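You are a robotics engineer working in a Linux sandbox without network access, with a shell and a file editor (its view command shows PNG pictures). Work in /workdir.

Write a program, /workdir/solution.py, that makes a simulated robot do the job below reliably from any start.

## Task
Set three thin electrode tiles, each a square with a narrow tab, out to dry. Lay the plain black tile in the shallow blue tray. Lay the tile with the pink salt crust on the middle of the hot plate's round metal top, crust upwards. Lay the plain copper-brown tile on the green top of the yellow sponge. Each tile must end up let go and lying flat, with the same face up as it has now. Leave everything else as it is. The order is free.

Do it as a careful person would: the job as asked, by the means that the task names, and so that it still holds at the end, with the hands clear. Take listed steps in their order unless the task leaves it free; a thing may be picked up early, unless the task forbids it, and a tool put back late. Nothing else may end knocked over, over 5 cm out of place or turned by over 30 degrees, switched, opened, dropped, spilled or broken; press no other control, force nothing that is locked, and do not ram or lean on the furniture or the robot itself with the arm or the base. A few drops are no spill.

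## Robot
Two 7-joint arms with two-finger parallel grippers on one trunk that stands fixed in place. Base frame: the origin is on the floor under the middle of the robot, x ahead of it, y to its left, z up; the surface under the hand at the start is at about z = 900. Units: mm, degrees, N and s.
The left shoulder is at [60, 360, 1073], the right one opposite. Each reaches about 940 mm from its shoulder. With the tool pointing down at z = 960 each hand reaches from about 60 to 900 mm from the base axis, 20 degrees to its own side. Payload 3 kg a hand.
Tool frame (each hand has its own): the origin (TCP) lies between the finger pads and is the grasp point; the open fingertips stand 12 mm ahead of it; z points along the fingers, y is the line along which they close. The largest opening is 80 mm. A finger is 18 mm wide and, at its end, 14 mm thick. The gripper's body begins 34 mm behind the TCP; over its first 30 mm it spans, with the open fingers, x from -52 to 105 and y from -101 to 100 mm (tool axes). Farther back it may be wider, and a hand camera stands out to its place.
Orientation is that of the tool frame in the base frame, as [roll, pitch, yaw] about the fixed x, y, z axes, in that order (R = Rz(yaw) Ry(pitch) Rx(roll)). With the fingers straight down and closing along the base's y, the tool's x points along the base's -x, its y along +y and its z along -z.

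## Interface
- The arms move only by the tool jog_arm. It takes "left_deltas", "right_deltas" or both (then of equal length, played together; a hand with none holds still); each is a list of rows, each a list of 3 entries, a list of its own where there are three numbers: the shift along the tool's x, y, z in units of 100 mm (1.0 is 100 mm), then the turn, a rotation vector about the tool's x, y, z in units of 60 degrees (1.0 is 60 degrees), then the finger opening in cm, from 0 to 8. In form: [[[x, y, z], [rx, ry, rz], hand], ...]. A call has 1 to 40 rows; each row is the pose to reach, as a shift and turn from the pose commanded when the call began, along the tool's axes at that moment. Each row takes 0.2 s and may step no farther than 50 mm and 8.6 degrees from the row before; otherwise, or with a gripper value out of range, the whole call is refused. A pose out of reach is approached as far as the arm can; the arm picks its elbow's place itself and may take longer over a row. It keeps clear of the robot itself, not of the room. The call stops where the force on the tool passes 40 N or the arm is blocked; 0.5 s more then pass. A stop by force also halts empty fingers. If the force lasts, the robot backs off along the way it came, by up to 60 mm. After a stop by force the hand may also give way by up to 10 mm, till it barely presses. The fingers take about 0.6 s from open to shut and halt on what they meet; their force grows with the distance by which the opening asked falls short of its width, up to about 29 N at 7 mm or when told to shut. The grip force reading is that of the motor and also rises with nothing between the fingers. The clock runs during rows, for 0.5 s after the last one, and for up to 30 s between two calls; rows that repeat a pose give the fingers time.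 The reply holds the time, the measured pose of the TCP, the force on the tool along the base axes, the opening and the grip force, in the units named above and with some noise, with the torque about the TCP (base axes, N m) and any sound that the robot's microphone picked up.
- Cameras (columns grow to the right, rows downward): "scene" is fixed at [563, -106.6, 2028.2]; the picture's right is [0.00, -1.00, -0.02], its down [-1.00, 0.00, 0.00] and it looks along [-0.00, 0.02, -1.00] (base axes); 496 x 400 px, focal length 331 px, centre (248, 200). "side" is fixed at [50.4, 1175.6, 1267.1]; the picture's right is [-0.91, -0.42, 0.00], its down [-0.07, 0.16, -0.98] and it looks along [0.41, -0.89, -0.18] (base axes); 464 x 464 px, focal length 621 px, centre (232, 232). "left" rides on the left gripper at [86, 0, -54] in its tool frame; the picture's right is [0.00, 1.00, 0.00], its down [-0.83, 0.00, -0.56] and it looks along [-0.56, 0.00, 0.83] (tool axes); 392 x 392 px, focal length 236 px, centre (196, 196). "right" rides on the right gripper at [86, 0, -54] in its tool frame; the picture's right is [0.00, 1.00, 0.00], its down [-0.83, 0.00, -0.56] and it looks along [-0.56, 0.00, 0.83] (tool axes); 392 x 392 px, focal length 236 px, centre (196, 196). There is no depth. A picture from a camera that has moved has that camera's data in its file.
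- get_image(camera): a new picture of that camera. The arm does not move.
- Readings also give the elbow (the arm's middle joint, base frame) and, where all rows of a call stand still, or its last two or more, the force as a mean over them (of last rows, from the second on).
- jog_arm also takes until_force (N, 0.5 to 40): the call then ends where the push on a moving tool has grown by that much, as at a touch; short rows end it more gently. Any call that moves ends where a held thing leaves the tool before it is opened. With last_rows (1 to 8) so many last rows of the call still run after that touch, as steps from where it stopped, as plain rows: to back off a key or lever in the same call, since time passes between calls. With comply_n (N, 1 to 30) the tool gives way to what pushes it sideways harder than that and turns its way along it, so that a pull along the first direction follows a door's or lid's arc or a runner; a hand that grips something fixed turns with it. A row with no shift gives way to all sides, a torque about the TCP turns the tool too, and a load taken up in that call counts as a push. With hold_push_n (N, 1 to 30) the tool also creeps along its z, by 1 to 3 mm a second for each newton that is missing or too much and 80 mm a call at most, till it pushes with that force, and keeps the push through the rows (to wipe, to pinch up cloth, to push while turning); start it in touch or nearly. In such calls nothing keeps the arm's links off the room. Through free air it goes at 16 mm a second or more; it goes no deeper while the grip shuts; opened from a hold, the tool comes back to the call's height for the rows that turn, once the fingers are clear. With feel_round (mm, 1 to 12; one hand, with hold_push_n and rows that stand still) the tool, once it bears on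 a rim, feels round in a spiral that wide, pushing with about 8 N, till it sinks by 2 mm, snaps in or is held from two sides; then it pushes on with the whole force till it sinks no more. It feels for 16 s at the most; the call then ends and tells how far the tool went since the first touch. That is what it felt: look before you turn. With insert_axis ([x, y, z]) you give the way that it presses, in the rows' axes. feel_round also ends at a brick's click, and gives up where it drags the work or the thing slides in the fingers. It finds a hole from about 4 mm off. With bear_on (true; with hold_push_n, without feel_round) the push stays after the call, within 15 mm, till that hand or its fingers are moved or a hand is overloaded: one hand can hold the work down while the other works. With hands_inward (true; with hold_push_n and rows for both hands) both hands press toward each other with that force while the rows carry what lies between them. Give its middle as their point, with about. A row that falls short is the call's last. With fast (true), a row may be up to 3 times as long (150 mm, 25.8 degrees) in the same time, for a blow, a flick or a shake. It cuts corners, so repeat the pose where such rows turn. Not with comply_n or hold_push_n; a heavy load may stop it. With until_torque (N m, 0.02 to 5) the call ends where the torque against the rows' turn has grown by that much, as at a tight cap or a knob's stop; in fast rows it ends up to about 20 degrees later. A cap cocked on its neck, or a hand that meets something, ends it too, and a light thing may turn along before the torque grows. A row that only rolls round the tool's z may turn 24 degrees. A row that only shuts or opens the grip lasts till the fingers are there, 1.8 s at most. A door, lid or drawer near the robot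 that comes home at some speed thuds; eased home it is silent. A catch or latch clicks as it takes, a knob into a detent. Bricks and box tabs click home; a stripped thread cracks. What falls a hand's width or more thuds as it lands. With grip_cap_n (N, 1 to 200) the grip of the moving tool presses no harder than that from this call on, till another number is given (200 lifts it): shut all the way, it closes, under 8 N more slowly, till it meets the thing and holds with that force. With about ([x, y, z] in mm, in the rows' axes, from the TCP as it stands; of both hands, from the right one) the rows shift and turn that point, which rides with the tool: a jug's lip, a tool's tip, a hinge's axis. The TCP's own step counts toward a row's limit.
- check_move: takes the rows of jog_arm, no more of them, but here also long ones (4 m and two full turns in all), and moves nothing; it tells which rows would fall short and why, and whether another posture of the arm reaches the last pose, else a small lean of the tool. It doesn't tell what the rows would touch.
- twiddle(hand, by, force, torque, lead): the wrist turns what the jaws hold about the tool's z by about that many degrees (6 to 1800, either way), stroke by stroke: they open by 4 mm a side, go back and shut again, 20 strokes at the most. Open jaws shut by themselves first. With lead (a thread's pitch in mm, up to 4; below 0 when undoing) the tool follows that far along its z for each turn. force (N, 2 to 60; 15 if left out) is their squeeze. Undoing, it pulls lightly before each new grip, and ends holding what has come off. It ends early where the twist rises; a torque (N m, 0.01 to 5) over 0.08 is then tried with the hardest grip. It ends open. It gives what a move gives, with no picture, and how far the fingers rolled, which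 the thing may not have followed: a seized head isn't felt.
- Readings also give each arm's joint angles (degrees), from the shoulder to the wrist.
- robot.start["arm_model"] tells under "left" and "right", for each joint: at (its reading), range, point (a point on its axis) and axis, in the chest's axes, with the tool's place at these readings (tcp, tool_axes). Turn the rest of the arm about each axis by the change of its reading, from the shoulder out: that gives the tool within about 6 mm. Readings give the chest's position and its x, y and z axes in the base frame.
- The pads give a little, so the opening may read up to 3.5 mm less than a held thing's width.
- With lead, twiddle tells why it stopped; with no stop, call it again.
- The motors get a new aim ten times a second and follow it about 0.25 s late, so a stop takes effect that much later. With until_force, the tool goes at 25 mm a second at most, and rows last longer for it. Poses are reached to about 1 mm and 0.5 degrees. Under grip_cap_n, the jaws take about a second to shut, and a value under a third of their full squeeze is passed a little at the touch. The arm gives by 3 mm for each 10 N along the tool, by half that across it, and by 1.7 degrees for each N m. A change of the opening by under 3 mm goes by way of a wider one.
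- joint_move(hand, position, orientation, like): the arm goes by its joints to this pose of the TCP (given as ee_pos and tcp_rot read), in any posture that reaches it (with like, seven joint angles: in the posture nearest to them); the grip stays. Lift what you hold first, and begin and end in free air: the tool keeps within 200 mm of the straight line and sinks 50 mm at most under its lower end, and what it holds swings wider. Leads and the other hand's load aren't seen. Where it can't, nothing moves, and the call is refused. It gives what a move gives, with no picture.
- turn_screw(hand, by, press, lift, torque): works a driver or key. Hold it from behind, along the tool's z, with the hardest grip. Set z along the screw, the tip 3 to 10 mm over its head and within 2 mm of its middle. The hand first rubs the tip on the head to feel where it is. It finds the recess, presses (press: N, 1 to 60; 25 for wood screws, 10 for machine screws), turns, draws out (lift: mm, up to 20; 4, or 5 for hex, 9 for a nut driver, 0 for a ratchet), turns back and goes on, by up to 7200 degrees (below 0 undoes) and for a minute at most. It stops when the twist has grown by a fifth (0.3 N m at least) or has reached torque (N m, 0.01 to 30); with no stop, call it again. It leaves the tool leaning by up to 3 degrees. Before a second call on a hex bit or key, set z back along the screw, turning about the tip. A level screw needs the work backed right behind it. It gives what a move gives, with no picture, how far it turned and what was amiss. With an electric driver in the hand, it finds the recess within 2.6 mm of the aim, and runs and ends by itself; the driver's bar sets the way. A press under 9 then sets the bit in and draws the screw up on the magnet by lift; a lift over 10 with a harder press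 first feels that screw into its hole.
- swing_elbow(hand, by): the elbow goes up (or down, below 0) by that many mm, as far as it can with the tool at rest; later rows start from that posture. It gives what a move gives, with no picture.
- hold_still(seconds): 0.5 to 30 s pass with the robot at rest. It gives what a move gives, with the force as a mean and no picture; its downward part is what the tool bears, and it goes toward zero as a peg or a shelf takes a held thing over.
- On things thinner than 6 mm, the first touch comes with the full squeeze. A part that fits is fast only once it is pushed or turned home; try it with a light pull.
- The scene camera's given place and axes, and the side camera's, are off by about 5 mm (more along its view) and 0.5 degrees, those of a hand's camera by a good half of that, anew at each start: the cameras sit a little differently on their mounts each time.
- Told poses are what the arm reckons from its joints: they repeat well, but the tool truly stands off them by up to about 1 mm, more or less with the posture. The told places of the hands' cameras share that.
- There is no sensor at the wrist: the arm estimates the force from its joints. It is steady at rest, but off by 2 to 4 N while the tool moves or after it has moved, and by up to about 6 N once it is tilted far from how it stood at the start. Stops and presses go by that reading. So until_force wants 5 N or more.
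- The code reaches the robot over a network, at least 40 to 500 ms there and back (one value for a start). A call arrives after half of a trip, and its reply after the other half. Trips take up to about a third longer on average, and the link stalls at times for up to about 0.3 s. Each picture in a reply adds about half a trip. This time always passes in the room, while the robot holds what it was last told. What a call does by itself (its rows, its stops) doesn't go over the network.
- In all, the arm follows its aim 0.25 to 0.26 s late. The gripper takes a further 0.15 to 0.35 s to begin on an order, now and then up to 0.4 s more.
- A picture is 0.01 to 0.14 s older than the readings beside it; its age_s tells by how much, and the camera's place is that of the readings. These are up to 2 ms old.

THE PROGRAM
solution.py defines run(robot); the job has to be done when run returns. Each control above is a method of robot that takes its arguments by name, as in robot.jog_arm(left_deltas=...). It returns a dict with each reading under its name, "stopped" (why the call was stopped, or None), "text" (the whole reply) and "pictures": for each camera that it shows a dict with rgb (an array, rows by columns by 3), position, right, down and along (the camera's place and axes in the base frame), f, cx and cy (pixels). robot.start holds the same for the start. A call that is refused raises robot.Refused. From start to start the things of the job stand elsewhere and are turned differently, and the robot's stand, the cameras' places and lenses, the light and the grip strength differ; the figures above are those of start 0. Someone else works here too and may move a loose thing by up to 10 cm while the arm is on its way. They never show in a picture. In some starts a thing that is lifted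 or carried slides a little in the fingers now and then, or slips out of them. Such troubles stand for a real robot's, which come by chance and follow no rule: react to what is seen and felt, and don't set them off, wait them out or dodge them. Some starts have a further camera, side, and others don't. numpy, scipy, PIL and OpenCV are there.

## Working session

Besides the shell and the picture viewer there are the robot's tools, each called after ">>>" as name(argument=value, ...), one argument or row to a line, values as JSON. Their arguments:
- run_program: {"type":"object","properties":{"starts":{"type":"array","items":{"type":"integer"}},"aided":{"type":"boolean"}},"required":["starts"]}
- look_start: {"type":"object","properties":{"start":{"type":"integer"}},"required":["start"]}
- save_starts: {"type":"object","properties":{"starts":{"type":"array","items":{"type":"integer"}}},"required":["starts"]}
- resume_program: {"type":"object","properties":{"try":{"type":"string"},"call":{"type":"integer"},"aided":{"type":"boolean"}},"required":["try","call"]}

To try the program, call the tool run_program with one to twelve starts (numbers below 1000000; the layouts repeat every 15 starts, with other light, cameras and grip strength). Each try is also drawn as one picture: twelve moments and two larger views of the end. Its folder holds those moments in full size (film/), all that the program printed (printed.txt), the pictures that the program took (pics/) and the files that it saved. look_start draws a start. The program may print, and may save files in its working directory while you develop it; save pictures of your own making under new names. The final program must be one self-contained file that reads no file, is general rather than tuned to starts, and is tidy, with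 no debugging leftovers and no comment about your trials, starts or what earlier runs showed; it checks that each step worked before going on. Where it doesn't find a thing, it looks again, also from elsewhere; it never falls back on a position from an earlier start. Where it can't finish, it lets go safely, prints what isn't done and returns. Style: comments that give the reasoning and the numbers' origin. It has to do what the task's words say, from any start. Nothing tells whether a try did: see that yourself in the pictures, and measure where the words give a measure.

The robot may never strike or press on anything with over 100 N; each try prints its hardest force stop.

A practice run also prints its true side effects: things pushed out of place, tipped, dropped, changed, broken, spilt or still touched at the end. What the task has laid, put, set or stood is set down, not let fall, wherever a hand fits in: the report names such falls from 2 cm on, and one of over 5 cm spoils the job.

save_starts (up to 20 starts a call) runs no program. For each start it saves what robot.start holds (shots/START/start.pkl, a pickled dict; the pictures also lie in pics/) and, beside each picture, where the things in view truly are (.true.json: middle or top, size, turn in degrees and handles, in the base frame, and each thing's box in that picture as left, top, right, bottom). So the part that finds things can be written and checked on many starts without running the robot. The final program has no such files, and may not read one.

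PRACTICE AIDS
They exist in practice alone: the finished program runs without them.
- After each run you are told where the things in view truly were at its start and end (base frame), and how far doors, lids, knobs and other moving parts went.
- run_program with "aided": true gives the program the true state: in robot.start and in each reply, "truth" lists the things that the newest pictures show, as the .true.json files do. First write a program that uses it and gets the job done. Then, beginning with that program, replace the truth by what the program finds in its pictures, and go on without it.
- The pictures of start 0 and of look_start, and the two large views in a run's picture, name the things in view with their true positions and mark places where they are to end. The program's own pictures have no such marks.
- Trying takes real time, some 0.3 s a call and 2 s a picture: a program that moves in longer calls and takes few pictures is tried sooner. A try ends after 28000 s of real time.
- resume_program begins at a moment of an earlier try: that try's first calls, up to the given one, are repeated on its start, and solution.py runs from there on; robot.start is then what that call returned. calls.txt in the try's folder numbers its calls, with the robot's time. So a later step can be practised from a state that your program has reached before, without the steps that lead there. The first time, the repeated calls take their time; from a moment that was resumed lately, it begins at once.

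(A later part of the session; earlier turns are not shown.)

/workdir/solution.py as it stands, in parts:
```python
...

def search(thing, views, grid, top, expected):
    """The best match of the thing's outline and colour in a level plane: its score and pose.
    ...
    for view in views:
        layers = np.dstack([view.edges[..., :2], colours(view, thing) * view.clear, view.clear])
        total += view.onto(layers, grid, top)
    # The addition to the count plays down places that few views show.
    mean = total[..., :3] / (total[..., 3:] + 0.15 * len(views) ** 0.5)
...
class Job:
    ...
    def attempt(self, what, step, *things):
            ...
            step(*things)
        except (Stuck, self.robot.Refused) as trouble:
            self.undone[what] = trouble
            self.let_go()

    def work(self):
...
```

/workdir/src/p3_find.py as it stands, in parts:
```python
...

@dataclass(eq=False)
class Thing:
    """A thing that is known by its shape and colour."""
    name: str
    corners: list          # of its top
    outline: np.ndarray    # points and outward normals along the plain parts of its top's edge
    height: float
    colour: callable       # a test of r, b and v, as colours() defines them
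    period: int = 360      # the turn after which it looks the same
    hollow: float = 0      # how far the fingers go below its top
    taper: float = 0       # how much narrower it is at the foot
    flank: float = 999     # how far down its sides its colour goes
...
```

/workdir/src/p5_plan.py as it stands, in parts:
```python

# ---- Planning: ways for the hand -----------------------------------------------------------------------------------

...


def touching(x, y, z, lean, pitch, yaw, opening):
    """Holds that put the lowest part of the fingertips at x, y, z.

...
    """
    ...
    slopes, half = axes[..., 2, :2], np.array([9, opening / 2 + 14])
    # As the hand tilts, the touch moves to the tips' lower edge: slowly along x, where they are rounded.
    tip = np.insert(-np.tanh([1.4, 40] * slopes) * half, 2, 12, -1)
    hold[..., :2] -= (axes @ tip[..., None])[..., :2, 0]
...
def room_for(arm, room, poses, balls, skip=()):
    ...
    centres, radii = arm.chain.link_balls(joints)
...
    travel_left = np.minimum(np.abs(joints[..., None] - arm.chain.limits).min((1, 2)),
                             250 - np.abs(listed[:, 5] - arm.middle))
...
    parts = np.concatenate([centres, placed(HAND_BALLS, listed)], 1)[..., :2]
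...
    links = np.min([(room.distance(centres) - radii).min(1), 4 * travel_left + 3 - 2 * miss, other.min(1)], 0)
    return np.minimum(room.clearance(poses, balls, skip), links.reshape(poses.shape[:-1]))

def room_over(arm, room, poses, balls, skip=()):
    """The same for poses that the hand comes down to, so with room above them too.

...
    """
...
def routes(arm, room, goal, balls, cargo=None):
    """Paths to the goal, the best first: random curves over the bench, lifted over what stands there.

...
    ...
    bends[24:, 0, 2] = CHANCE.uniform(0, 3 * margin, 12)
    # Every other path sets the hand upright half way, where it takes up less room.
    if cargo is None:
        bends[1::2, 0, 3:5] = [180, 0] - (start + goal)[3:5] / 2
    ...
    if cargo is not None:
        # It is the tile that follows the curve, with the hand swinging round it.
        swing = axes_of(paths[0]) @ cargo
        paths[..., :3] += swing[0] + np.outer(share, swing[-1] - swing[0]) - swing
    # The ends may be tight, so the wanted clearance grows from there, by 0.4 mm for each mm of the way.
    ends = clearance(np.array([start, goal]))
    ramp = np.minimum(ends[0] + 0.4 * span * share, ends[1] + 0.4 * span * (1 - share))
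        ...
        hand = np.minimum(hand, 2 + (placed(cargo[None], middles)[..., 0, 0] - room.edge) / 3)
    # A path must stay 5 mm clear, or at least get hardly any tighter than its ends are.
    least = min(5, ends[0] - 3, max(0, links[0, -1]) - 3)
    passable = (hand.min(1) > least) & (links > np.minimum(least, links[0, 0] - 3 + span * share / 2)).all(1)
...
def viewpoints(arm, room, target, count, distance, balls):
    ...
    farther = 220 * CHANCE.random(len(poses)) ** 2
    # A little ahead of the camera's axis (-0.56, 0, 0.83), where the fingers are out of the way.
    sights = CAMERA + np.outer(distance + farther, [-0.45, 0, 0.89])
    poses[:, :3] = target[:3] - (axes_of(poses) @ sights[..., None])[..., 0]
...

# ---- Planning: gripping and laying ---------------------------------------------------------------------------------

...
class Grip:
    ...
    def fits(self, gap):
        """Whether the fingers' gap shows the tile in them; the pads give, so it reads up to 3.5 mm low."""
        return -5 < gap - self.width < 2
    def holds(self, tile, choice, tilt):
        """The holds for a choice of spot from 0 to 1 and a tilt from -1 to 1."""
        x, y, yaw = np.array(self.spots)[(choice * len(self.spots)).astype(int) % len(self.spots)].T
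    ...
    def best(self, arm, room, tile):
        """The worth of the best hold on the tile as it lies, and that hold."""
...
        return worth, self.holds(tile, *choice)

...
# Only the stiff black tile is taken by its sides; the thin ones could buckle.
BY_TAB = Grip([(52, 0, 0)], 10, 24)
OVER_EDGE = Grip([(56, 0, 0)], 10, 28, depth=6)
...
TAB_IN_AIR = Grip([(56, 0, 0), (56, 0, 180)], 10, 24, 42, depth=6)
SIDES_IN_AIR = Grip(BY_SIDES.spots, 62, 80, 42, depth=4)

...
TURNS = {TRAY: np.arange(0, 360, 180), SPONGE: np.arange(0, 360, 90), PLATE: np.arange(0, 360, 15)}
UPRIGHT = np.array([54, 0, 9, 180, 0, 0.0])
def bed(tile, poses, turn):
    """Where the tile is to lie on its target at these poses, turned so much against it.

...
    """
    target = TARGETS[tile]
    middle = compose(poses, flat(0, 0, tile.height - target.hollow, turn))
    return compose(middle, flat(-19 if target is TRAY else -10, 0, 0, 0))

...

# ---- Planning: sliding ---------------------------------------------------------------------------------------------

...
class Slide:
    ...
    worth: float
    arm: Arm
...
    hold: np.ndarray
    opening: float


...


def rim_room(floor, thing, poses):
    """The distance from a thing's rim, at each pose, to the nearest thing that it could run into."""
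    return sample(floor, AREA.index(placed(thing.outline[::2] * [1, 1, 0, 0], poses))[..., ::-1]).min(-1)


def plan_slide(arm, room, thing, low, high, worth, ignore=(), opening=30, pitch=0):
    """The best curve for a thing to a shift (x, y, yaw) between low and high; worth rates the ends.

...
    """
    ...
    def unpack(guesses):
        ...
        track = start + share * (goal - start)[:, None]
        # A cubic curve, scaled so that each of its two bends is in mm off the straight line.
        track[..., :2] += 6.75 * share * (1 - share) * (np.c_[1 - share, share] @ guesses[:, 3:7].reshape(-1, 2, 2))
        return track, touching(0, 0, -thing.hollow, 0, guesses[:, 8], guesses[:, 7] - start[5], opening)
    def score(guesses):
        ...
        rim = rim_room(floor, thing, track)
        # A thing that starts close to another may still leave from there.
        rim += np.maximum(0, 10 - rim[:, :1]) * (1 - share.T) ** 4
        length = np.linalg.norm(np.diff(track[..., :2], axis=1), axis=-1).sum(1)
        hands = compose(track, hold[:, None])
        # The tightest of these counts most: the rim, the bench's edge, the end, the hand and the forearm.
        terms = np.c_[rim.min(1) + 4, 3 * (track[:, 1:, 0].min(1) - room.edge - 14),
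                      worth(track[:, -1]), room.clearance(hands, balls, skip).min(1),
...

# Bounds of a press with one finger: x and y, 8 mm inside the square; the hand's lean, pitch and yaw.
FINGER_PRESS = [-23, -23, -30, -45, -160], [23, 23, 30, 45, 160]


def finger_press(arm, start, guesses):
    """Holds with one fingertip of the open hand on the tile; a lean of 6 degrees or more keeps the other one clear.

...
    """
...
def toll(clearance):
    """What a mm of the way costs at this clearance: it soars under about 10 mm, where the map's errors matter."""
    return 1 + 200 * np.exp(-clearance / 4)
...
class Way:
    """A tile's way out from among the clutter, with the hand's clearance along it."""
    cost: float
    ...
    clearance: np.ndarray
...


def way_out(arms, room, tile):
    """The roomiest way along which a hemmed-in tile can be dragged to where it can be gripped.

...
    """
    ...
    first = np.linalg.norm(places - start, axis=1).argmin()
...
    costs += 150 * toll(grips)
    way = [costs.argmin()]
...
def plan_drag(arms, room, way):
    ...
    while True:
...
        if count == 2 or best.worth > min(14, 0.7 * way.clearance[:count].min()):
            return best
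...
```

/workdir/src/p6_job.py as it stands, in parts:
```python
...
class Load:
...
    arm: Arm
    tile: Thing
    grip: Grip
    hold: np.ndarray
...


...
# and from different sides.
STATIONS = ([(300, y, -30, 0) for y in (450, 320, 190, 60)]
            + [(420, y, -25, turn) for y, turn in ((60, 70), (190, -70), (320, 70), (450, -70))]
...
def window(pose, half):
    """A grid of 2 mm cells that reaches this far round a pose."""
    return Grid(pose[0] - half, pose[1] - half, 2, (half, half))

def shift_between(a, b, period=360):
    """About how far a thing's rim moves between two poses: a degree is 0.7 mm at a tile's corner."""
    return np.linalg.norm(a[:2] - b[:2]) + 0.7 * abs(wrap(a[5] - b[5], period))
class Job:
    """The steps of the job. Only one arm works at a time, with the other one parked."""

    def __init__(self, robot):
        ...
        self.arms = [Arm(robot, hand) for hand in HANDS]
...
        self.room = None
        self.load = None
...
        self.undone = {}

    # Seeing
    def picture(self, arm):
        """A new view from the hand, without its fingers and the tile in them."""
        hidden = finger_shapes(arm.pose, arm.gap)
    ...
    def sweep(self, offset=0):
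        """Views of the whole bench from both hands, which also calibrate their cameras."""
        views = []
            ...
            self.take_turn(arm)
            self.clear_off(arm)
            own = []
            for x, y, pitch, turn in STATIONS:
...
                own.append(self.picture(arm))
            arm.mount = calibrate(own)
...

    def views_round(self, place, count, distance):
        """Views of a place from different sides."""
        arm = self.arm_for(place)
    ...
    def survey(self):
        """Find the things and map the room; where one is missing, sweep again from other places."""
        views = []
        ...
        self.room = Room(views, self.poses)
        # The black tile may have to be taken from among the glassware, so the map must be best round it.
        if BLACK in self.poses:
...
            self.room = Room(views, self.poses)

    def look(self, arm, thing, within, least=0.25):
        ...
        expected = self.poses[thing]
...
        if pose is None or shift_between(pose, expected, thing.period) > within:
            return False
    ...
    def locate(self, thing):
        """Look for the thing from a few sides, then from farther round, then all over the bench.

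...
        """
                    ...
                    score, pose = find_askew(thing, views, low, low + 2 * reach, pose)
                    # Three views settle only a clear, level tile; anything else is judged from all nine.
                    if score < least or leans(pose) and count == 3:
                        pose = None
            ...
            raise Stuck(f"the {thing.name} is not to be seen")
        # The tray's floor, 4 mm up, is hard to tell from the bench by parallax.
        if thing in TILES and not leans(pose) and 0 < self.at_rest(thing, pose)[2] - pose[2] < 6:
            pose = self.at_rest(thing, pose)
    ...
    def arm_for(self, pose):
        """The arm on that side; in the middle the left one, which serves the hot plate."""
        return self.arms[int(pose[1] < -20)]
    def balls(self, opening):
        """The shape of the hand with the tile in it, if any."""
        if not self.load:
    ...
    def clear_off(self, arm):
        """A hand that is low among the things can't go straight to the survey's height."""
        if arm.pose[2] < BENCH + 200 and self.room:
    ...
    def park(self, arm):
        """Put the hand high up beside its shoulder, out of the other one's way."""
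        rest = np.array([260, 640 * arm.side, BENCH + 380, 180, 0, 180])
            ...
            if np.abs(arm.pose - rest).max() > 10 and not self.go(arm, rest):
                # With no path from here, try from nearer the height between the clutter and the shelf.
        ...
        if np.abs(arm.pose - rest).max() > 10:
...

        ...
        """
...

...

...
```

```bash
cd /workdir; cat > /tmp/c2.py <<'E'
exec(open('/tmp/ed.py').read())
f=P5; head(f,'Planning: ways for the hand')
sub(f,'''HOVER = 30
CAMERA = np.array([86, 0, -54.0])
''','''HOVER = 30                           # from this far over its goal the hand takes a last look and comes straight down
CAMERA = np.array([86, 0, -54.0])    # the hand camera's place in the tool's frame
''')
doc(f,'touching','''Holds that put the lowest part of the fingertips at x, y, z.

The tips are 12 mm ahead of the TCP, 18 mm wide and 14 mm thick.''')
note(f,'tip = np.insert(-np.tanh',"As the hand tilts, the touch moves to the tips' lower edge: slowly along x, where they are rounded.")
sub(f,'''    travel_left = np.minimum(np.abs(joints[..., None] - arm.chain.limits).min((1, 2)), 250 - np.abs(listed[:, 5] - arm.middle))
    parts = np.concatenate([centres, placed(HAND_BALLS, listed)], 1)[..., :2]
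    other = np.linalg.norm(parts - arm.chain.points[0, :2] * [1, -1], axis=-1) - np.r_[radii, HAND_BALLS[:, 3]] - 110
''','''    # A degree that the joints have left counts as 4 mm. A yaw over 250 degrees from the middle is a turn too many.
    travel_left = np.minimum(np.abs(joints[..., None] - arm.chain.limits).min((1, 2)),
                             250 - np.abs(listed[:, 5] - arm.middle))
    # The other arm stands on its shoulder like a column of 110 mm radius.
    parts = np.concatenate([centres, placed(HAND_BALLS, listed)], 1)[..., :2]
    shoulder = arm.chain.points[0, :2] * [1, -1]
    other = np.linalg.norm(parts - shoulder, axis=-1) - np.r_[radii, HAND_BALLS[:, 3]] - 110
''')
doc(f,'room_over','''The same for poses that the hand comes down to, so with room above them too.

Poses within 20 mm of one that has failed are barred. 25 mm is several times the map's error; more is no better.''')
doc(f,'routes','''Paths to the goal, the best first: random curves over the bench, lifted over what stands there.

An empty hand keeps 50 mm clear where it can. A tile (cargo: its middle in the tool's frame) is carried only 15 mm clear and is kept over the bench, so that it takes no harm and can be fetched again if it slips out.''')
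note(f,'if cargo is None:',"Every other path sets the hand upright half way, where it takes up less room.")
note(f,'swing = axes_of(paths[0])',"It is the tile that follows the curve, with the hand swinging round it.")
note(f,'ends = clearance(np.array',"The ends may be tight, so the wanted clearance grows from there, by 0.4 mm for each mm of the way.")
note(f,'least = min(5, ends[0]',"A path must stay 5 mm clear, or at least get hardly any tighter than its ends are.")
note(f,'sights = CAMERA +',"A little ahead of the camera's axis (-0.56, 0, 0.83), where the fingers are out of the way.")
sub(f,'''@dataclass
class Grip:
    spots: list      # x, y on the tile and the hand's yaw
    width: float
    opening: float
    tilt: float = 0
    depth: float = 0
''','''# '''+'---- Planning: gripping and laying '.ljust(116,'-')+'''

@dataclass
class Grip:
    """A way to take a tile between the fingers."""
    spots: list         # x, y on the tile and the hand's yaw
    width: float        # of the tile there
    opening: float      # of the fingers as they come down
    tilt: float = 0     # how far the hand may pitch either way
    depth: float = 0    # how far the fingertips go below the tile
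''')
doc(f,'fits',"Whether the fingers' gap shows the tile in them; the pads give, so it reads up to 3.5 mm low.")
doc(f,'holds',"The holds for a choice of spot from 0 to 1 and a tilt from -1 to 1.")
doc(f,'best',"The worth of the best hold on the tile as it lies, and that hold.")
sub(f,'''        choice, worth = evolve(lambda t: self.worth(arm, room, tile, room.poses[tile], *t.T), [0, -1], [1, 1], 300)
''','''        pose = room.poses[tile]
        choice, worth = evolve(lambda t: self.worth(arm, room, tile, pose, *t.T), [0, -1], [1, 1], 300)
''')
note(f,'BY_TAB = Grip(','''The tab runs from x = 31 to 68, so the 18 mm wide fingers take its outer part, with 7 mm or more to spare on either side as they come down. Held so, a tile has the fingers clear of the tray's walls and lies in the camera's view. 6 mm of depth puts a thin tab well between the pads. Past 42 degrees of tilt the hand's body comes down to the bench. Only the stiff black tile is taken by its sides; the thin ones could buckle.''')
sub(f,'''depth=4)


TURNS =''','''depth=4)

# The turns against its target at which a tile may lie, and the hold that plans reckon with before it is gripped.
TURNS =''')
doc(f,'bed','''Where the tile is to lie on its target at these poses, turned so much against it.

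With its tab it is 99 mm long, so in the tray its square goes 19 mm back from the middle. On the others it goes 10 mm back: its weight stays near the middle, and the fingers have more of the target under them.''')
sub(f,'''@dataclass
class Slide:
    worth: float
    arm: Arm
    track: np.ndarray
''','''# '''+'---- Planning: sliding '.ljust(116,'-')+'''

@dataclass
class Slide:
    """A plan to move a thing over the bench."""
    worth: float
    arm: Arm
    track: np.ndarray    # the thing's poses
''')
sub(f,'''    return sample(floor, AREA.index(placed(thing.outline[::2] * [1, 1, 0, 0], poses))[..., ::-1]).min(-1)
''','''    return sample(floor, AREA.index(placed(thing.outline[::2] * [1, 1, 0, 0], poses))[..., ::-1]).min(-1)
''')
doc(f,'plan_slide','''The best curve for a thing to a shift (x, y, yaw) between low and high; worth rates the ends.

The hand stands on the thing's middle with the fingers 30 mm apart, so that they turn it as well as move it.''')
note(f,'track[..., :2] += 6.75',"A cubic curve, scaled so that each of its two bends is in mm off the straight line.")
note(f,'rim += np.maximum(0, 10',"A thing that starts close to another may still leave from there.")
note(f,'terms = np.c_[rim.min(1)',"The tightest of these counts most: the rim, the bench's edge, the end, the hand and the forearm.")
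note(f,'FINGER_PRESS = ',"Bounds of a press with one finger: x and y, 8 mm inside the square; the hand's lean, pitch and yaw.")
doc(f,'finger_press','''Holds with one fingertip of the open hand on the tile; a lean of 6 degrees or more keeps the other one clear.

The hand's body then stands well to one side, so this reaches tiles close behind bottles and beakers.''')
doc(f,'toll',"What a mm of the way costs at this clearance: it soars under about 10 mm, where the map's errors matter.")
sub(f,'''    presses: list

''','''    presses: list    # for each arm, good presses to begin a search from

''')
doc(f,'Way',"A tile's way out from among the clutter, with the hand's clearance along it.")
doc(f,'way_out','''The roomiest way along which a hemmed-in tile can be dragged to where it can be gripped.

It is the cheapest path over a grid of 15 mm steps, up to 240 mm away. The grip at the end is tolled as 150 mm.''')
sub(f,'''    costs, before = dijkstra(steps * (steps < 22) * toll(np.minimum(press, rim + 10)), indices=first, return_predecessors=True)
''','''    tolls = steps * (steps < 22) * toll(np.minimum(press, rim + 10))
    costs, before = dijkstra(tolls, indices=first, return_predecessors=True)
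''')
sub(f,'''        best = max((plan(arm, way.track[:count], seeds) for arm, seeds in zip(arms, way.presses)), key=lambda p: p.worth)
''','''        best = best_of(plan(arm, way.track[:count], seeds) for arm, seeds in zip(arms, way.presses))
''')
sub(f,'def rim_room(','''def best_of(slides):
    return max(slides, key=lambda slide: slide.worth)


def rim_room(''')

f=P6; head(f,'The job')
sub(f,'''    arm: Arm
    tile: Thing
    grip: Grip
    hold: np.ndarray    # the hand's pose in the tile's frame
    rim: np.ndarray     # points round the tile in the tool's frame
''','''    """A tile in the hand."""
    arm: Arm
    tile: Thing
    grip: Grip
    hold: np.ndarray
    rim: np.ndarray    # points round the tile in the tool's frame
''')
note(f,'STATIONS = (','''The left hand's places for the survey (x, y, pitch, turn); the right hand's are their mirror image. They are 250 mm over the bench, which clears what stands there, and about 130 mm apart, so that each spot shows in several pictures and from different sides.''')
doc(f,'window',"A grid of 2 mm cells that reaches this far round a pose.")
doc(f,'shift_between',"About how far a thing's rim moves between two poses: a degree is 0.7 mm at a tile's corner.")
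sub(f,'''        self.poses = {}
        self.room = None
        self.load = None
        self.tray_home = None
        self.vessel_slide = None
        self.undone = {}
''','''        self.poses = {}             # where each thing was last seen or put
        self.room = None
        self.load = None
        self.tray_home = None       # where the tray stood, if it has been moved aside
        self.vessel_slide = None    # the beaker that has been moved aside, and along which way
        self.undone = {}
''')
doc(f,'Job',"The steps of the job. Only one arm works at a time, with the other one parked.")
doc(f,'picture',"A new view from the hand, without its fingers and the tile in them.")
doc(f,'sweep',"Views of the whole bench from both hands, which also calibrate their cameras.")
sub(f,'''                arm.move(np.array([x - offset, (y + offset) * arm.side, BENCH + 250, 180, pitch, 180 + turn * arm.side]),
                         wait=1, opening=80)
''','''                station = [x - offset, (y + offset) * arm.side, BENCH + 250, 180, pitch, 180 + turn * arm.side]
                arm.move(np.array(station), wait=1, opening=80)
''')
doc(f,'views_round',"Views of a place from different sides.")
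doc(f,'survey',"Find the things and map the room; where one is missing, sweep again from other places.")
note(f,'if BLACK in self.poses:',"The black tile may have to be taken from among the glassware, so the map must be best round it.")
sub(f,'''            self.room = Room(views + self.views_round(self.poses[BLACK] + [40, 0, 40, 0, 0, 0], 10, 200), self.poses)
''','''            views += self.views_round(self.poses[BLACK] + flat(40, 0, 40, 0), 10, 200)
            self.room = Room(views, self.poses)
''')
sub(f,'''        pose = find(thing, [self.view(arm)], window(expected, 100 + max(30, within)), [expected[2]], least, expected)
''','''        grid = window(expected, 100 + max(30, within))
        pose = find(thing, [self.view(arm)], grid, [expected[2]], least, expected)
''')
doc(f,'locate','''Look for the thing from a few sides, then from farther round, then all over the bench.

The second reach takes in the 100 mm by which someone may have moved it.''')
note(f,'if score < least or leans',"Three views settle only a clear, level tile; anything else is judged from all nine.")
note(f,'if thing in TILES and not leans(pose) and 0 <',"The tray's floor, 4 mm up, is hard to tell from the bench by parallax.")
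doc(f,'arm_for',"The arm on that side; in the middle the left one, which serves the hot plate.")
doc(f,'balls',"The shape of the hand with the tile in it, if any.")
doc(f,'clear_off',"A hand that is low among the things can't go straight to the survey's height.")
doc(f,'park',"Put the hand high up beside its shoulder, out of the other one's way.")
note(f,'arm.move(raised(arm.pose, np.clip(BENCH + 200',"With no path from here, try from nearer the height between the clutter and the shelf.")
doc(f,'go',"Move along the best path that the robot says it reaches; at half speed with a tile.")
doc(f,'travel',"Go to the goal, by way of the parking place if there is no direct path; true if the hand got there.")
doc(f,'lower','''Straight down to the goal, or beyond it till a touch; gives how far above the goal the hand stopped.

The force reading is off by up to 4 N in motion, so 6 N is a touch, and an early stop is tried once more.''')
note(f,"last = [raised(goal, z) for z","The last 7 mm go at about 6 mm a second: a stop takes a quarter second to work, and the bench is hard.")
sub(f,'np.arange(min(8, arm.pose[2] - goal[2] - 1), -beyond, -2)','np.arange(min(7, arm.pose[2] - goal[2] - 1), -beyond, -1.25)')
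doc(f,'hover',"Go over a thing and look; true if it still lies within 6 mm of where the move was planned for.")
note(f,'if leans(planned) or self.look',"One picture can't place a leaning tile; the grip will show whether it was there.")
doc(f,'slide',"Press on the thing and move it along the track, as long as the pictures show that it comes along.")
note(f,'push = {"hold_push_n": 10}','''The pads grip better than the bench does; 10 N is well over the force reading's error. The push works along the tool, so a leaning finger presses by the arm's give instead: 2 mm are about 7 N.''')
doc(f,'at_edge',"Whether the tab points out over the bench's edge, with the tile's weight 15 mm or more behind it.")
doc(f,'bring_to_edge',"Slide a thin tile to the edge where the carrier can take it, moving the tray off its way if need be.")
sub(f,'''            def plan(*ignore):
                return max((plan_slide(arm, room, tile, [x, -250, yaw - 4], [x, 250, yaw + 4],
                                       lambda goals: OVER_EDGE.worth(carrier, room, tile, goals, 0 * goals[:, 0], 0), ignore)
                            for arm in self.arms), key=lambda p: p.worth + 6 * (p.arm is carrier))
''','''            def worth(goals):
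                return OVER_EDGE.worth(carrier, room, tile, goals, np.zeros(len(goals)), 0)

            def plan(*ignore):
                return max((plan_slide(arm, room, tile, [x, -250, yaw - 4], [x, 250, yaw + 4], worth, ignore)
                            for arm in self.arms), key=lambda p: p.worth + 6 * (p.arm is carrier))
''')
note(f,'x, yaw = room.edge + 24',"With its middle 24 mm in, the whole tab and 7 mm of the square stick out.")
doc(f,'move_tray',"Slide the tray by at most this shift and turn to where worth rates it best.")
sub(f,'''max((plan_slide(arm, self.room, TRAY, -limits, limits, worth) for arm in self.arms), key=lambda p: p.worth)''','''best_of(plan_slide(arm, self.room, TRAY, -limits, limits, worth) for arm in self.arms)''')
sub(f,'''        self.move_tray(160, 20, lambda goals: way.query(placed(TRAY.outline[::3] * [1, 1, 0, 0], goals)[..., :2])[0].min(1) - 5)
''','''        rim = TRAY.outline[::3] * [1, 1, 0, 0]
        self.move_tray(160, 20, lambda goals: way.query(placed(rim, goals)[..., :2])[0].min(1) - 5)
''')
doc(f,'move_tray_off',"Slide the tray clear of a tile's track.")
doc(f,'make_room_at_tray',"Where the hand would not fit over the tray, shift it by well under the 50 mm and 30 degrees allowed.")
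sub(f,'''            plan = max((plan_slide(arm, self.room, TRAY, way, way, lambda goals: np.full(len(goals), 25))
                        for arm in self.arms), key=lambda p: p.worth)
''','''            plan = best_of(plan_slide(arm, self.room, TRAY, way, way, lambda goals: np.full(len(goals), 25))
                           for arm in self.arms)
''')
note(f,'arm.move(arm.pose, opening=0, grip_cap_n=5, wait=8)',"Glass is met gently, and held harder only once the gap shows that it is between the fingers.")
doc(f,'move_vessel_off',"Move a small vessel aside if that halves the cost of the tile's way; true if it was moved.")
sub(f,'''            plan = max((plan_slide(arm, room, vessel, [-250, -250, 0], [250, 250, 0],
                                   lambda goals: (track.query(goals[:, :2])[0] - 70) / 5, opening=80, pitch=25)
                        for arm in self.arms), key=lambda p: p.worth)
''','''            # The farther from the tile's way the better, beyond the 70 mm that tile and vessel take up.
            plan = best_of(plan_slide(arm, room, vessel, [-250, -250, 0], [250, 250, 0],
                                      lambda goals: (track.query(goals[:, :2])[0] - 70) / 5, opening=80, pitch=25)
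                           for arm in self.arms)
''')
doc(f,'put_vessel_back',"Bring the vessel back along the way it came.")
doc(f,'pick',"Grip the tile and lift it; false, with the tile looked for anew, where that didn't work.")
note(f,'wide = self.room.clearance',"Fingers that are wide open hide less of the tile.")
note(f,'arm.move(arm.pose, opening=0, grip_cap_n=5, wait=6)',"A slow first closing lets the tile line itself up between the pads.")
doc(f,'release',"Open the hand, lift it and see where the tile lies.")
note(f,'free = np.min([sample(floor',"A free circle of 75 mm holds the tile whichever way its tab points.")
note(f,'droop = max(0,',"A tile that was taken aslant hangs lower than the fingers.")
doc(f,'lay','''Carry the tile to its target, look at that from close by, and lower the tile onto it.

The first lookout is low and 50 mm short of the bed, where the tile doesn't hide the target. If the target isn't seen there, the others are higher and show more; the highest only finds a target that has been moved. Where nothing works, the tile is put down and the target looked for with an empty hand.''')
sub(f,'''            effort = np.abs(arm.unwound(np.array([compose(bed(tile, self.poses[target], t), hold) for t in turns])) - arm.pose)[:, 5]
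''','''            hands = laying(arm, tile, hold, np.array([bed(tile, self.poses[target], turn) for turn in turns]))
            effort = np.abs(hands - arm.pose)[:, 5]
            # Lengthwise on the sponge is better than across it.
''')
sub(f,'''    # The job
''','''    # Deciding
''')
doc(f,'best_grip',"The best of these grips with either arm: worth, hold, arm and grip.")
note(f,'if way.cost > 5000',"A way of that cost has less than about 8 mm of clearance for most of its length.")
note(f,'spot = pose[:3] + 10 * unit',"Pressing 10 mm ahead of its middle, where it is surely borne, doesn't tip it over.")
note(f,'if worth < -2:\n' if 0 else 'worth, hold, arm, grip = self.best_grip(tile, BY_SIDES',"The map's allowances come to about 2 mm, so down to that worth a grip may be felt for.")
sub(f,'''        misses = np.array([bed(tile, self.poses[TARGETS[tile]], turn) for turn in TURNS[TARGETS[tile]]]) - self.poses[tile]
''','''        target = TARGETS[tile]
        misses = np.array([bed(tile, self.poses[target], turn) for turn in TURNS[target]]) - self.poses[tile]
''')
doc(f,'laid',"Whether the tile lies level, at its target's height, and within a fifth of its width of its bed.")
doc(f,'perched',"Whether the tile lies on or against something other than the bench.")
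doc(f,'look_again',"Check on a laid tile. If it is still level and as high, it has moved along with its target, if at all.")
doc(f,'settle',"See to it that the tile lies on its target.")
doc(f,'attempt',"Do a step; where it can't be finished, let go and remember why.")
note(f,'for _ in range(2):\n' if 0 else '        for _ in range(2):\n            for tile' if 0 else 'for tile, target in TARGETS.items():',"X")
sub(f,'''        for _ in range(2):
            # X
''','''        # The black tile goes last, so that the tray is still empty if it has to make way for the others. The second
        # round checks on each tile and takes up what is left.
        for _ in range(2):
''')
sub(f,"self.best_grip(tile, TAB_IN_AIR, *[SIDES_IN_AIR] * (tile is BLACK))","self.best_grip(tile, *grips)")
sub(f,"        worth, hold, arm, grip = self.best_grip(tile, *grips)","        grips = [TAB_IN_AIR, SIDES_IN_AIR] if tile is BLACK else [TAB_IN_AIR]\n        worth, hold, arm, grip = self.best_grip(tile, *grips)")
E
cp -r src /tmp/src_c1; python /tmp/c2.py && ./build.sh && python dev/undef.py | tail -3; cat src/p*.py | awk 'length>120{print NR": "length": "$0}' | cut -c1-150; cat src/p*.py | wc
```

```text
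undefined set()
attrs set()
unused {'__getattr__'}
559: 122:         np.add.at(kernel, tuple(np.round([points.real / grid.cell, points.imag / grid.cell]).astype(int) + half), weights)
643: 124:     layers = [cv2.GaussianBlur(np.float32(np.dstack([v.edges[..., :2], colours(v, tile) * v.clear, v.clear])), (0, 0), blur)
   1940   13364  100391
```

```bash
cd /workdir; cat > /tmp/c3.py <<'E'
exec(open('/tmp/ed.py').read())
sub(P3,'''        np.add.at(kernel, tuple(np.round([points.real / grid.cell, points.imag / grid.cell]).astype(int) + half), weights)
''','''        cells = np.round([points.real / grid.cell, points.imag / grid.cell]).astype(int) + half
        np.add.at(kernel, tuple(cells), weights)
''')
sub(P3,'''    layers = [cv2.GaussianBlur(np.float32(np.dstack([v.edges[..., :2], colours(v, tile) * v.clear, v.clear])), (0, 0), blur)
              for v in views]
''','''    layers = [cv2.GaussianBlur(evidence(view, tile), (0, 0), blur) for view in views]
''')
sub(P3,'''        layers = np.dstack([view.edges[..., :2], colours(view, thing) * view.clear, view.clear])
        total += view.onto(layers, grid, top)
''','''        total += view.onto(evidence(view, thing), grid, top)
''')
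sub(P3,'def search(','''def evidence(view, thing):
    """Per pixel: the level edges (two layers), whether it has the thing's colour, and whether it is clear."""
    return np.float32(np.dstack([view.edges[..., :2], colours(view, thing) * view.clear, view.clear]))


def search(''')
sub(P6,'''        except (Stuck, self.robot.Refused) as trouble:
            self.undone[what] = trouble
            self.let_go()
''','''        except Exception as trouble:    # whatever the reason, the hands must not be left holding or pressing
            self.undone[what] = trouble
            self.let_go()
''')
E
python /tmp/c3.py; cat src/p*.py > solution.py; python -m py_compile solution.py; python -m pyflakes solution.py 2>&1 | head; tail -32 solution.py; cp -r src src_v5
```

```text
python3.13: No module named pyflakes
        for arm in self.arms:
            arm.move(arm.pose, opening=arm.opening or min(arm.gap + 16, 80), wait=3)
            arm.move(raised(arm.pose, np.clip(BENCH + 120 - arm.pose[2], 0, 50)), step=12)

    def attempt(self, what, step, *things):
        """Do a step; where it can't be finished, let go and remember why."""
        self.undone.pop(what, None)
        try:
            step(*things)
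        except Exception as trouble:    # whatever the reason, the hands must not be left holding or pressing
            self.undone[what] = trouble
            self.let_go()

    def work(self):
        self.survey()
        # The black tile goes last, so that the tray is still empty if it has to make way for the others. The second
        # round checks on each tile and takes up what is left.
        for _ in range(2):
            for tile, target in TARGETS.items():
                self.attempt(f"laying the {tile.name} on the {target.name}", self.settle, tile)
                if self.tray_home is not None and not (BLACK in self.poses and self.laid(BLACK)):
                    self.attempt("putting the tray back", self.put_tray_back)
        if self.vessel_slide:
            self.attempt("putting the beaker back", self.put_vessel_back)
        for arm in self.arms:
            self.attempt(f"parking the {arm.hand} arm", self.park, arm)
        for what, why in self.undone.items():
            print(f"Not done: {what}; {why}.")


def run(robot):
    Job(robot).work()
```

>>> run_program(
  starts=[62,63,64,67,68],
)

```text
start 62: the program ran to its end; ended at 714 s after 354 calls; force stops 0; side effects: none; picture: runs/028_start62/film.png
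truly, at the start (base frame, mm): graphite electrode middle [772.0, 45.0, 901.0], turned 92.0 degrees; parts tray middle [434.0, 264.0, 911.0], turned -116.0 degrees; salt-crusted titanium electrode middle [627.0, 137.0, 900.0], turned -98.0 degrees; hot plate top [680.0, 450.0, 980.0], turned -90.0 degrees; copper electrode middle [415.0, -92.0, 900.0], turned -23.0 degrees; sponge middle [409.0, -379.0, 916.0]; yellow screw cap middle [605.0, -125.0, 971.0], turned -90.0 degrees; red screw cap middle [600.0, -200.0, 971.0], turned -90.0 degrees; heat knob middle [576.0, 410.0, 932.0], turned to 0.0 degrees (shut 0.0, open 270.0); meter probe middle [685.0, -274.0, 985.0], turned -90.0 degrees; white screw cap middle [590.0, -258.0, 971.0], turned -90.0 degrees; yellow buffer jar middle [605.0, -125.0, 937.0], turned -90.0 degrees; bench scale tare button middle [611.0, 226.0, 919.0], slid to -0.0 (shut 0.0, open 2.0); red buffer jar middle [600.0, -200.0, 937.0], turned -90.0 degrees; thumb nut middle [595.0, -30.0, 933.0], turned -90.0 degrees; thumb nut middle [675.0, -30.0, 933.0], turned -90.0 degrees
truly, at the end (base frame, mm): graphite electrode middle [434.0, 263.0, 905.0], turned 153.0 degrees; parts tray middle [434.0, 264.0, 911.0], turned -116.0 degrees; salt-crusted titanium electrode middle [671.0, 453.0, 980.0], turned -101.0 degrees; hot plate top [680.0, 450.0, 980.0], turned -90.0 degrees; copper electrode middle [414.0, -386.0, 933.0], turned 29.0 degrees; sponge middle [409.0, -379.0, 916.0]; green test lead middle [536.0, -717.0, 1095.0]; tube clamp lever middle [374.0, -835.0, 1010.0], turned to -0.0 degrees (shut 0.0, open 70.0); flow cell middle [400.0, -947.0, 1143.0], turned -90.0 degrees; pump track shoe middle [384.0, -895.0, 995.0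], slid to -0.0 (shut 0.0, open 6.0); pump speed knob middle [438.0, -916.0, 1041.0], turned to 135.0 degrees (shut 0.0, open 270.0); pump rotor middle [387.0, -894.0, 962.0], turned to 0.0 degrees (shut 0.0, open 360.0); peristaltic pump middle [464.0, -870.0, 982.0], turned -73.0 degrees
truly, parts that move: heat knob turns from 0 (shut) to 270 (open) degrees: 0 at the start, 0 to 0 on the way, 0 at the end; bench scale tare button slides from 0 (shut) to 2 (open) mm: -0 at the start, -0 to -0 on the way, -0 at the end; bath time knob turns from 0 (shut) to 270 (open) degrees: 0 at the start, 0 to 0 on the way, 0 at the end; bath start key slides from 0 (shut) to 2 (open) mm: -0 at the start, -0 to -0 on the way, -0 at the end; current knob turns from 0 (shut) to 270 (open) degrees: 0 at the start, 0 to 0 on the way, 0 at the end; calibration key slides from 0 (shut) to 2 (open) mm: -0 at the start, -0 to -0 on the way, -0 at the end; meter power key slides from 0 (shut) to 2 (open) mm: -0 at the start, -0 to -0 on the way, -0 at the end; supply power switch turns from -12 (shut) to 12 (open) degrees: -12 at the start, -12 to -12 on the way, -12 at the end

start 63: the program ran to its end; ended at 651 s after 330 calls; force stops 0; side effects: none; picture: runs/028_start63/film.png
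truly, at the start (base frame, mm): graphite electrode middle [799.0, -18.0, 901.0], turned -173.0 degrees; parts tray middle [433.0, 187.0, 911.0], turned 11.0 degrees; salt-crusted titanium electrode middle [677.0, 137.0, 900.0], turned -98.0 degrees; hot plate top [730.0, 450.0, 980.0], turned -90.0 degrees; copper electrode middle [563.0, -85.0, 900.0], turned -39.0 degrees; sponge middle [479.0, -435.0, 916.0]; red screw cap middle [650.0, -200.0, 971.0], turned -90.0 degrees; white screw cap middle [640.0, -258.0, 971.0], turned -90.0 degrees; yellow screw cap middle [655.0, -125.0, 971.0], turned -90.0 degrees; red buffer jar middle [650.0, -200.0, 937.0], turned -90.0 degrees; sample jar middle [640.0, -258.0, 937.0], turned -90.0 degrees; yellow buffer jar middle [655.0, -125.0, 937.0], turned -90.0 degrees; meter probe middle [735.0, -274.0, 985.0], turned -90.0 degrees; thumb nut middle [645.0, -30.0, 933.0], turned -90.0 degrees; bench scale tare button middle [661.0, 226.0, 919.0], slid to -0.0 (shut 0.0, open 2.0); meter power key middle [695.0, -325.0, 934.0], slid to -0.0 (shut 0.0, open 2.0)
truly, at the end (base frame, mm): graphite electrode middle [432.0, 186.0, 905.0], turned 102.0 degrees; parts tray middle [433.0, 187.0, 911.0], turned 11.0 degrees; salt-crusted titanium electrode middle [720.0, 451.0, 980.0], turned -102.0 degrees; hot plate top [730.0, 450.0, 980.0], turned -90.0 degrees; copper electrode middle [475.0, -442.0, 933.0], turned -34.0 degrees; sponge middle [479.0, -435.0, 916.0]; tube clamp lever middle [424.0, -835.0, 1010.0], turned to -0.0 degrees (shut 0.0, open 70.0); green test lead middle [586.0, -717.0, 1095.0]; flow cell middle [450.0, -947.0, 1143.0], turned -90.0 degrees; pump track shoe middle [434.0, -895.0, 995.0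], slid to -0.0 (shut 0.0, open 6.0); pump speed knob middle [488.0, -916.0, 1041.0], turned to 135.0 degrees (shut 0.0, open 270.0); pump rotor middle [437.0, -894.0, 962.0], turned to 0.0 degrees (shut 0.0, open 360.0)
truly, parts that move: bench scale tare button slides from 0 (shut) to 2 (open) mm: -0 at the start, -0 to -0 on the way, -0 at the end; meter power key slides from 0 (shut) to 2 (open) mm: -0 at the start, -0 to -0 on the way, -0 at the end; heat knob turns from 0 (shut) to 270 (open) degrees: 0 at the start, 0 to 0 on the way, 0 at the end; bath time knob turns from 0 (shut) to 270 (open) degrees: 0 at the start, 0 to 0 on the way, 0 at the end; bath start key slides from 0 (shut) to 2 (open) mm: -0 at the start, -0 to -0 on the way, -0 at the end; top bench drawers bench drawer slides from 0 (shut) to 475 (open) mm: 0 at the start, 0 to 0 on the way, 0 at the end; current knob turns from 0 (shut) to 270 (open) degrees: 0 at the start, 0 to 0 on the way, 0 at the end; calibration key slides from 0 (shut) to 2 (open) mm: -0 at the start, -0 to -0 on the way, -0 at the end

start 64: the program ran to its end; ended at 742 s after 368 calls; force stops 0; side effects: none; picture: runs/028_start64/film.png
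truly, at the start (base frame, mm): graphite electrode middle [786.0, -95.0, 901.0], turned 5.0 degrees; parts tray middle [487.0, 396.0, 911.0], turned -99.0 degrees; salt-crusted titanium electrode middle [627.0, 87.0, 900.0], turned -98.0 degrees; hot plate top [680.0, 400.0, 980.0], turned -90.0 degrees; copper electrode middle [466.0, 48.0, 900.0], turned 5.0 degrees; sponge middle [438.0, -512.0, 916.0]; red screw cap middle [600.0, -250.0, 971.0], turned -90.0 degrees; yellow screw cap middle [605.0, -175.0, 971.0], turned -90.0 degrees; white screw cap middle [590.0, -308.0, 971.0], turned -90.0 degrees; red buffer jar middle [600.0, -250.0, 937.0], turned -90.0 degrees; yellow buffer jar middle [605.0, -175.0, 937.0], turned -90.0 degrees; sample jar middle [590.0, -308.0, 937.0], turned -90.0 degrees; meter probe middle [685.0, -324.0, 985.0], turned -90.0 degrees; thumb nut middle [595.0, -80.0, 933.0], turned -90.0 degrees; bench scale tare button middle [611.0, 176.0, 919.0], slid to -0.0 (shut 0.0, open 2.0); tube fitting middle [635.0, -90.0, 912.0], turned -90.0 degrees
truly, at the end (base frame, mm): graphite electrode middle [473.0, 389.0, 905.0], turned -16.0 degrees; parts tray middle [473.0, 391.0, 911.0], turned -106.0 degrees; salt-crusted titanium electrode middle [671.0, 399.0, 980.0], turned -90.0 degrees; hot plate top [680.0, 400.0, 980.0], turned -90.0 degrees; copper electrode middle [437.0, -504.0, 933.0], turned -172.0 degrees; sponge middle [438.0, -512.0, 916.0]; green test lead middle [536.0, -767.0, 1095.0]; tube clamp lever middle [374.0, -885.0, 1010.0], turned to -0.0 degrees (shut 0.0, open 70.0); flow cell middle [400.0, -997.0, 1143.0], turned -90.0 degrees; green banana plug middle [627.0, -602.0, 1025.0], turned -90.0 degrees
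truly, parts that move: bench scale tare button slides from 0 (shut) to 2 (open) mm: -0 at the start, -0 to -0 on the way, -0 at the end; heat knob turns from 0 (shut) to 270 (open) degrees: 0 at the start, 0 to 0 on the way, -0 at the end; bath time knob turns from 0 (shut) to 270 (open) degrees: 0 at the start, 0 to 0 on the way, 0 at the end; bath start key slides from 0 (shut) to 2 (open) mm: -0 at the start, -0 to -0 on the way, -0 at the end; current knob turns from 0 (shut) to 270 (open) degrees: 0 at the start, 0 to 0 on the way, 0 at the end; calibration key slides from 0 (shut) to 2 (open) mm: -0 at the start, -0 to -0 on the way, -0 at the end; meter power key slides from 0 (shut) to 2 (open) mm: -0 at the start, -0 to -0 on the way, -0 at the end; supply power switch turns from -12 (shut) to 12 (open) degrees: -12 at the start, -12 to -12 on the way, -12 at the end

start 67: the program ran to its end; ended at 752 s after 349 calls; force stops 0; side effects: none; picture: runs/028_start67/film.png
truly, at the start (base frame, mm): graphite electrode middle [697.0, -127.0, 901.0], turned 152.0 degrees; parts tray middle [366.0, 57.0, 911.0], turned 48.0 degrees; salt-crusted titanium electrode middle [627.0, 138.0, 900.0], turned -98.0 degrees; hot plate top [680.0, 450.0, 980.0], turned -90.0 degrees; copper electrode middle [502.0, 6.0, 900.0], turned -108.0 degrees; sponge middle [400.0, -427.0, 916.0]; white screw cap middle [590.0, -258.0, 971.0], turned -90.0 degrees; red screw cap middle [600.0, -200.0, 971.0], turned -90.0 degrees; meter probe middle [685.0, -274.0, 985.0], turned -90.0 degrees; sample jar middle [590.0, -258.0, 937.0], turned -90.0 degrees; yellow screw cap middle [605.0, -125.0, 971.0], turned -90.0 degrees; red buffer jar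 middle [600.0, -200.0, 937.0], turned -90.0 degrees; bench scale tare button middle [611.0, 226.0, 919.0], slid to -0.0 (shut 0.0, open 2.0); meter power key middle [645.0, -325.0, 934.0], slid to -0.0 (shut 0.0, open 2.0); yellow buffer jar middle [605.0, -125.0, 937.0], turned -90.0 degrees; calibration key middle [645.0, -375.0, 934.0], slid to -0.0 (shut 0.0, open 2.0)
truly, at the end (base frame, mm): graphite electrode middle [365.0, 57.0, 905.0], turned 138.0 degrees; parts tray middle [366.0, 57.0, 911.0], turned 47.0 degrees; salt-crusted titanium electrode middle [669.0, 454.0, 980.0], turned -107.0 degrees; hot plate top [680.0, 450.0, 980.0], turned -90.0 degrees; copper electrode middle [404.0, -432.0, 933.0], turned 33.0 degrees; sponge middle [400.0, -427.0, 916.0]; green test lead middle [536.0, -717.0, 1095.0]; tube clamp lever middle [374.0, -835.0, 1010.0], turned to -0.0 degrees (shut 0.0, open 70.0); flow cell middle [401.0, -947.0, 1143.0], turned -90.0 degrees; pump track shoe middle [384.0, -895.0, 995.0], slid to -0.0 (shut 0.0, open 6.0); pump speed knob middle [438.0, -916.0, 1041.0], turned to 135.0 degrees (shut 0.0, open 270.0); pump rotor middle [387.0, -894.0, 962.0], turned to 0.0 degrees (shut 0.0, open 360.0); peristaltic pump middle [464.0, -870.0, 982.0], turned -73.0 degrees
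truly, parts that move: bench scale tare button slides from 0 (shut) to 2 (open) mm: -0 at the start, -0 to -0 on the way, -0 at the end; meter power key slides from 0 (shut) to 2 (open) mm: -0 at the start, -0 to -0 on the way, -0 at the end; calibration key slides from 0 (shut) to 2 (open) mm: -0 at the start, -0 to -0 on the way, -0 at the end; heat knob turns from 0 (shut) to 270 (open) degrees: 0 at the start, 0 to 0 on the way, 0 at the end; bath time knob turns from 0 (shut) to 270 (open) degrees: 0 at the start, 0 to 0 on the way, 0 at the end; bath start key slides from 0 (shut) to 2 (open) mm: -0 at the start, -0 to -0 on the way, -0 at the end; supply power switch turns from -12 (shut) to 12 (open) degrees: -12 at the start, -12 to -12 on the way, -12 at the end; counter zero key slides from 0 (shut) to 2 (open) mm: -0 at the start, -0 to -0 on the way, -0 at the end

start 68: the program ran to its end; ended at 691 s after 342 calls; force stops 0; side effects: none; picture: runs/028_start68/film.png
truly, at the start (base frame, mm): graphite electrode middle [733.0, -72.0, 901.0], turned -101.0 degrees; parts tray middle [453.0, 4.0, 911.0], turned -177.0 degrees; salt-crusted titanium electrode middle [577.0, 37.0, 900.0], turned -98.0 degrees; hot plate top [630.0, 350.0, 980.0], turned -90.0 degrees; copper electrode middle [415.0, -180.0, 900.0], turned 29.0 degrees; sponge middle [446.0, -449.0, 916.0]; white screw cap middle [540.0, -358.0, 971.0], turned -90.0 degrees; red screw cap middle [550.0, -300.0, 971.0], turned -90.0 degrees; meter probe middle [635.0, -374.0, 985.0], turned -90.0 degrees; yellow screw cap middle [555.0, -225.0, 971.0], turned -90.0 degrees; sample jar middle [540.0, -358.0, 937.0], turned -90.0 degrees; red buffer jar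 middle [550.0, -300.0, 937.0], turned -90.0 degrees; yellow buffer jar middle [555.0, -225.0, 937.0], turned -90.0 degrees; meter power key middle [595.0, -425.0, 934.0], slid to -0.0 (shut 0.0, open 2.0); calibration key middle [595.0, -475.0, 934.0], slid to -0.0 (shut 0.0, open 2.0); bench scale tare button middle [561.0, 126.0, 919.0], slid to -0.0 (shut 0.0, open 2.0)
truly, at the end (base frame, mm): graphite electrode middle [452.0, 6.0, 905.0], turned -85.0 degrees; parts tray middle [452.0, 6.0, 911.0], turned -176.0 degrees; salt-crusted titanium electrode middle [623.0, 351.0, 980.0], turned -90.0 degrees; hot plate top [630.0, 350.0, 980.0], turned -90.0 degrees; copper electrode middle [439.0, -445.0, 933.0], turned -123.0 degrees; sponge middle [446.0, -449.0, 916.0]; green test lead middle [486.0, -817.0, 1095.0]; green banana plug middle [577.0, -652.0, 1025.0], turned -90.0 degrees; tube clamp lever middle [324.0, -935.0, 1010.0], turned to -0.0 degrees (shut 0.0, open 70.0); counter zero key middle [550.0, -692.0, 983.0], slid to -0.0 (shut 0.0, open 2.0); yellow banana plug middle [595.0, -690.0, 1025.0], turned -90.0 degrees; flow cell middle [350.0, -1047.0, 1143.0], turned -90.0 degrees; current knob middle [541.0, -680.0, 936.0], turned to 0.0 degrees (shut 0.0, open 270.0)
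truly, parts that move: meter power key slides from 0 (shut) to 2 (open) mm: -0 at the start, -0 to -0 on the way, -0 at the end; calibration key slides from 0 (shut) to 2 (open) mm: -0 at the start, -0 to -0 on the way, -0 at the end; bench scale tare button slides from 0 (shut) to 2 (open) mm: -0 at the start, -0 to -0 on the way, -0 at the end; heat knob turns from 0 (shut) to 270 (open) degrees: 0 at the start, 0 to 0 on the way, 0 at the end; bath time knob turns from 0 (shut) to 270 (open) degrees: 0 at the start, 0 to 0 on the way, 0 at the end; current knob turns from 0 (shut) to 270 (open) degrees: 0 at the start, 0 to 0 on the way, 0 at the end; bath start key slides from 0 (shut) to 2 (open) mm: -0 at the start, -0 to -0 on the way, -0 at the end; supply power switch turns from -12 (shut) to 12 (open) degrees: -12 at the start, -12 to -12 on the way, -12 at the end
```

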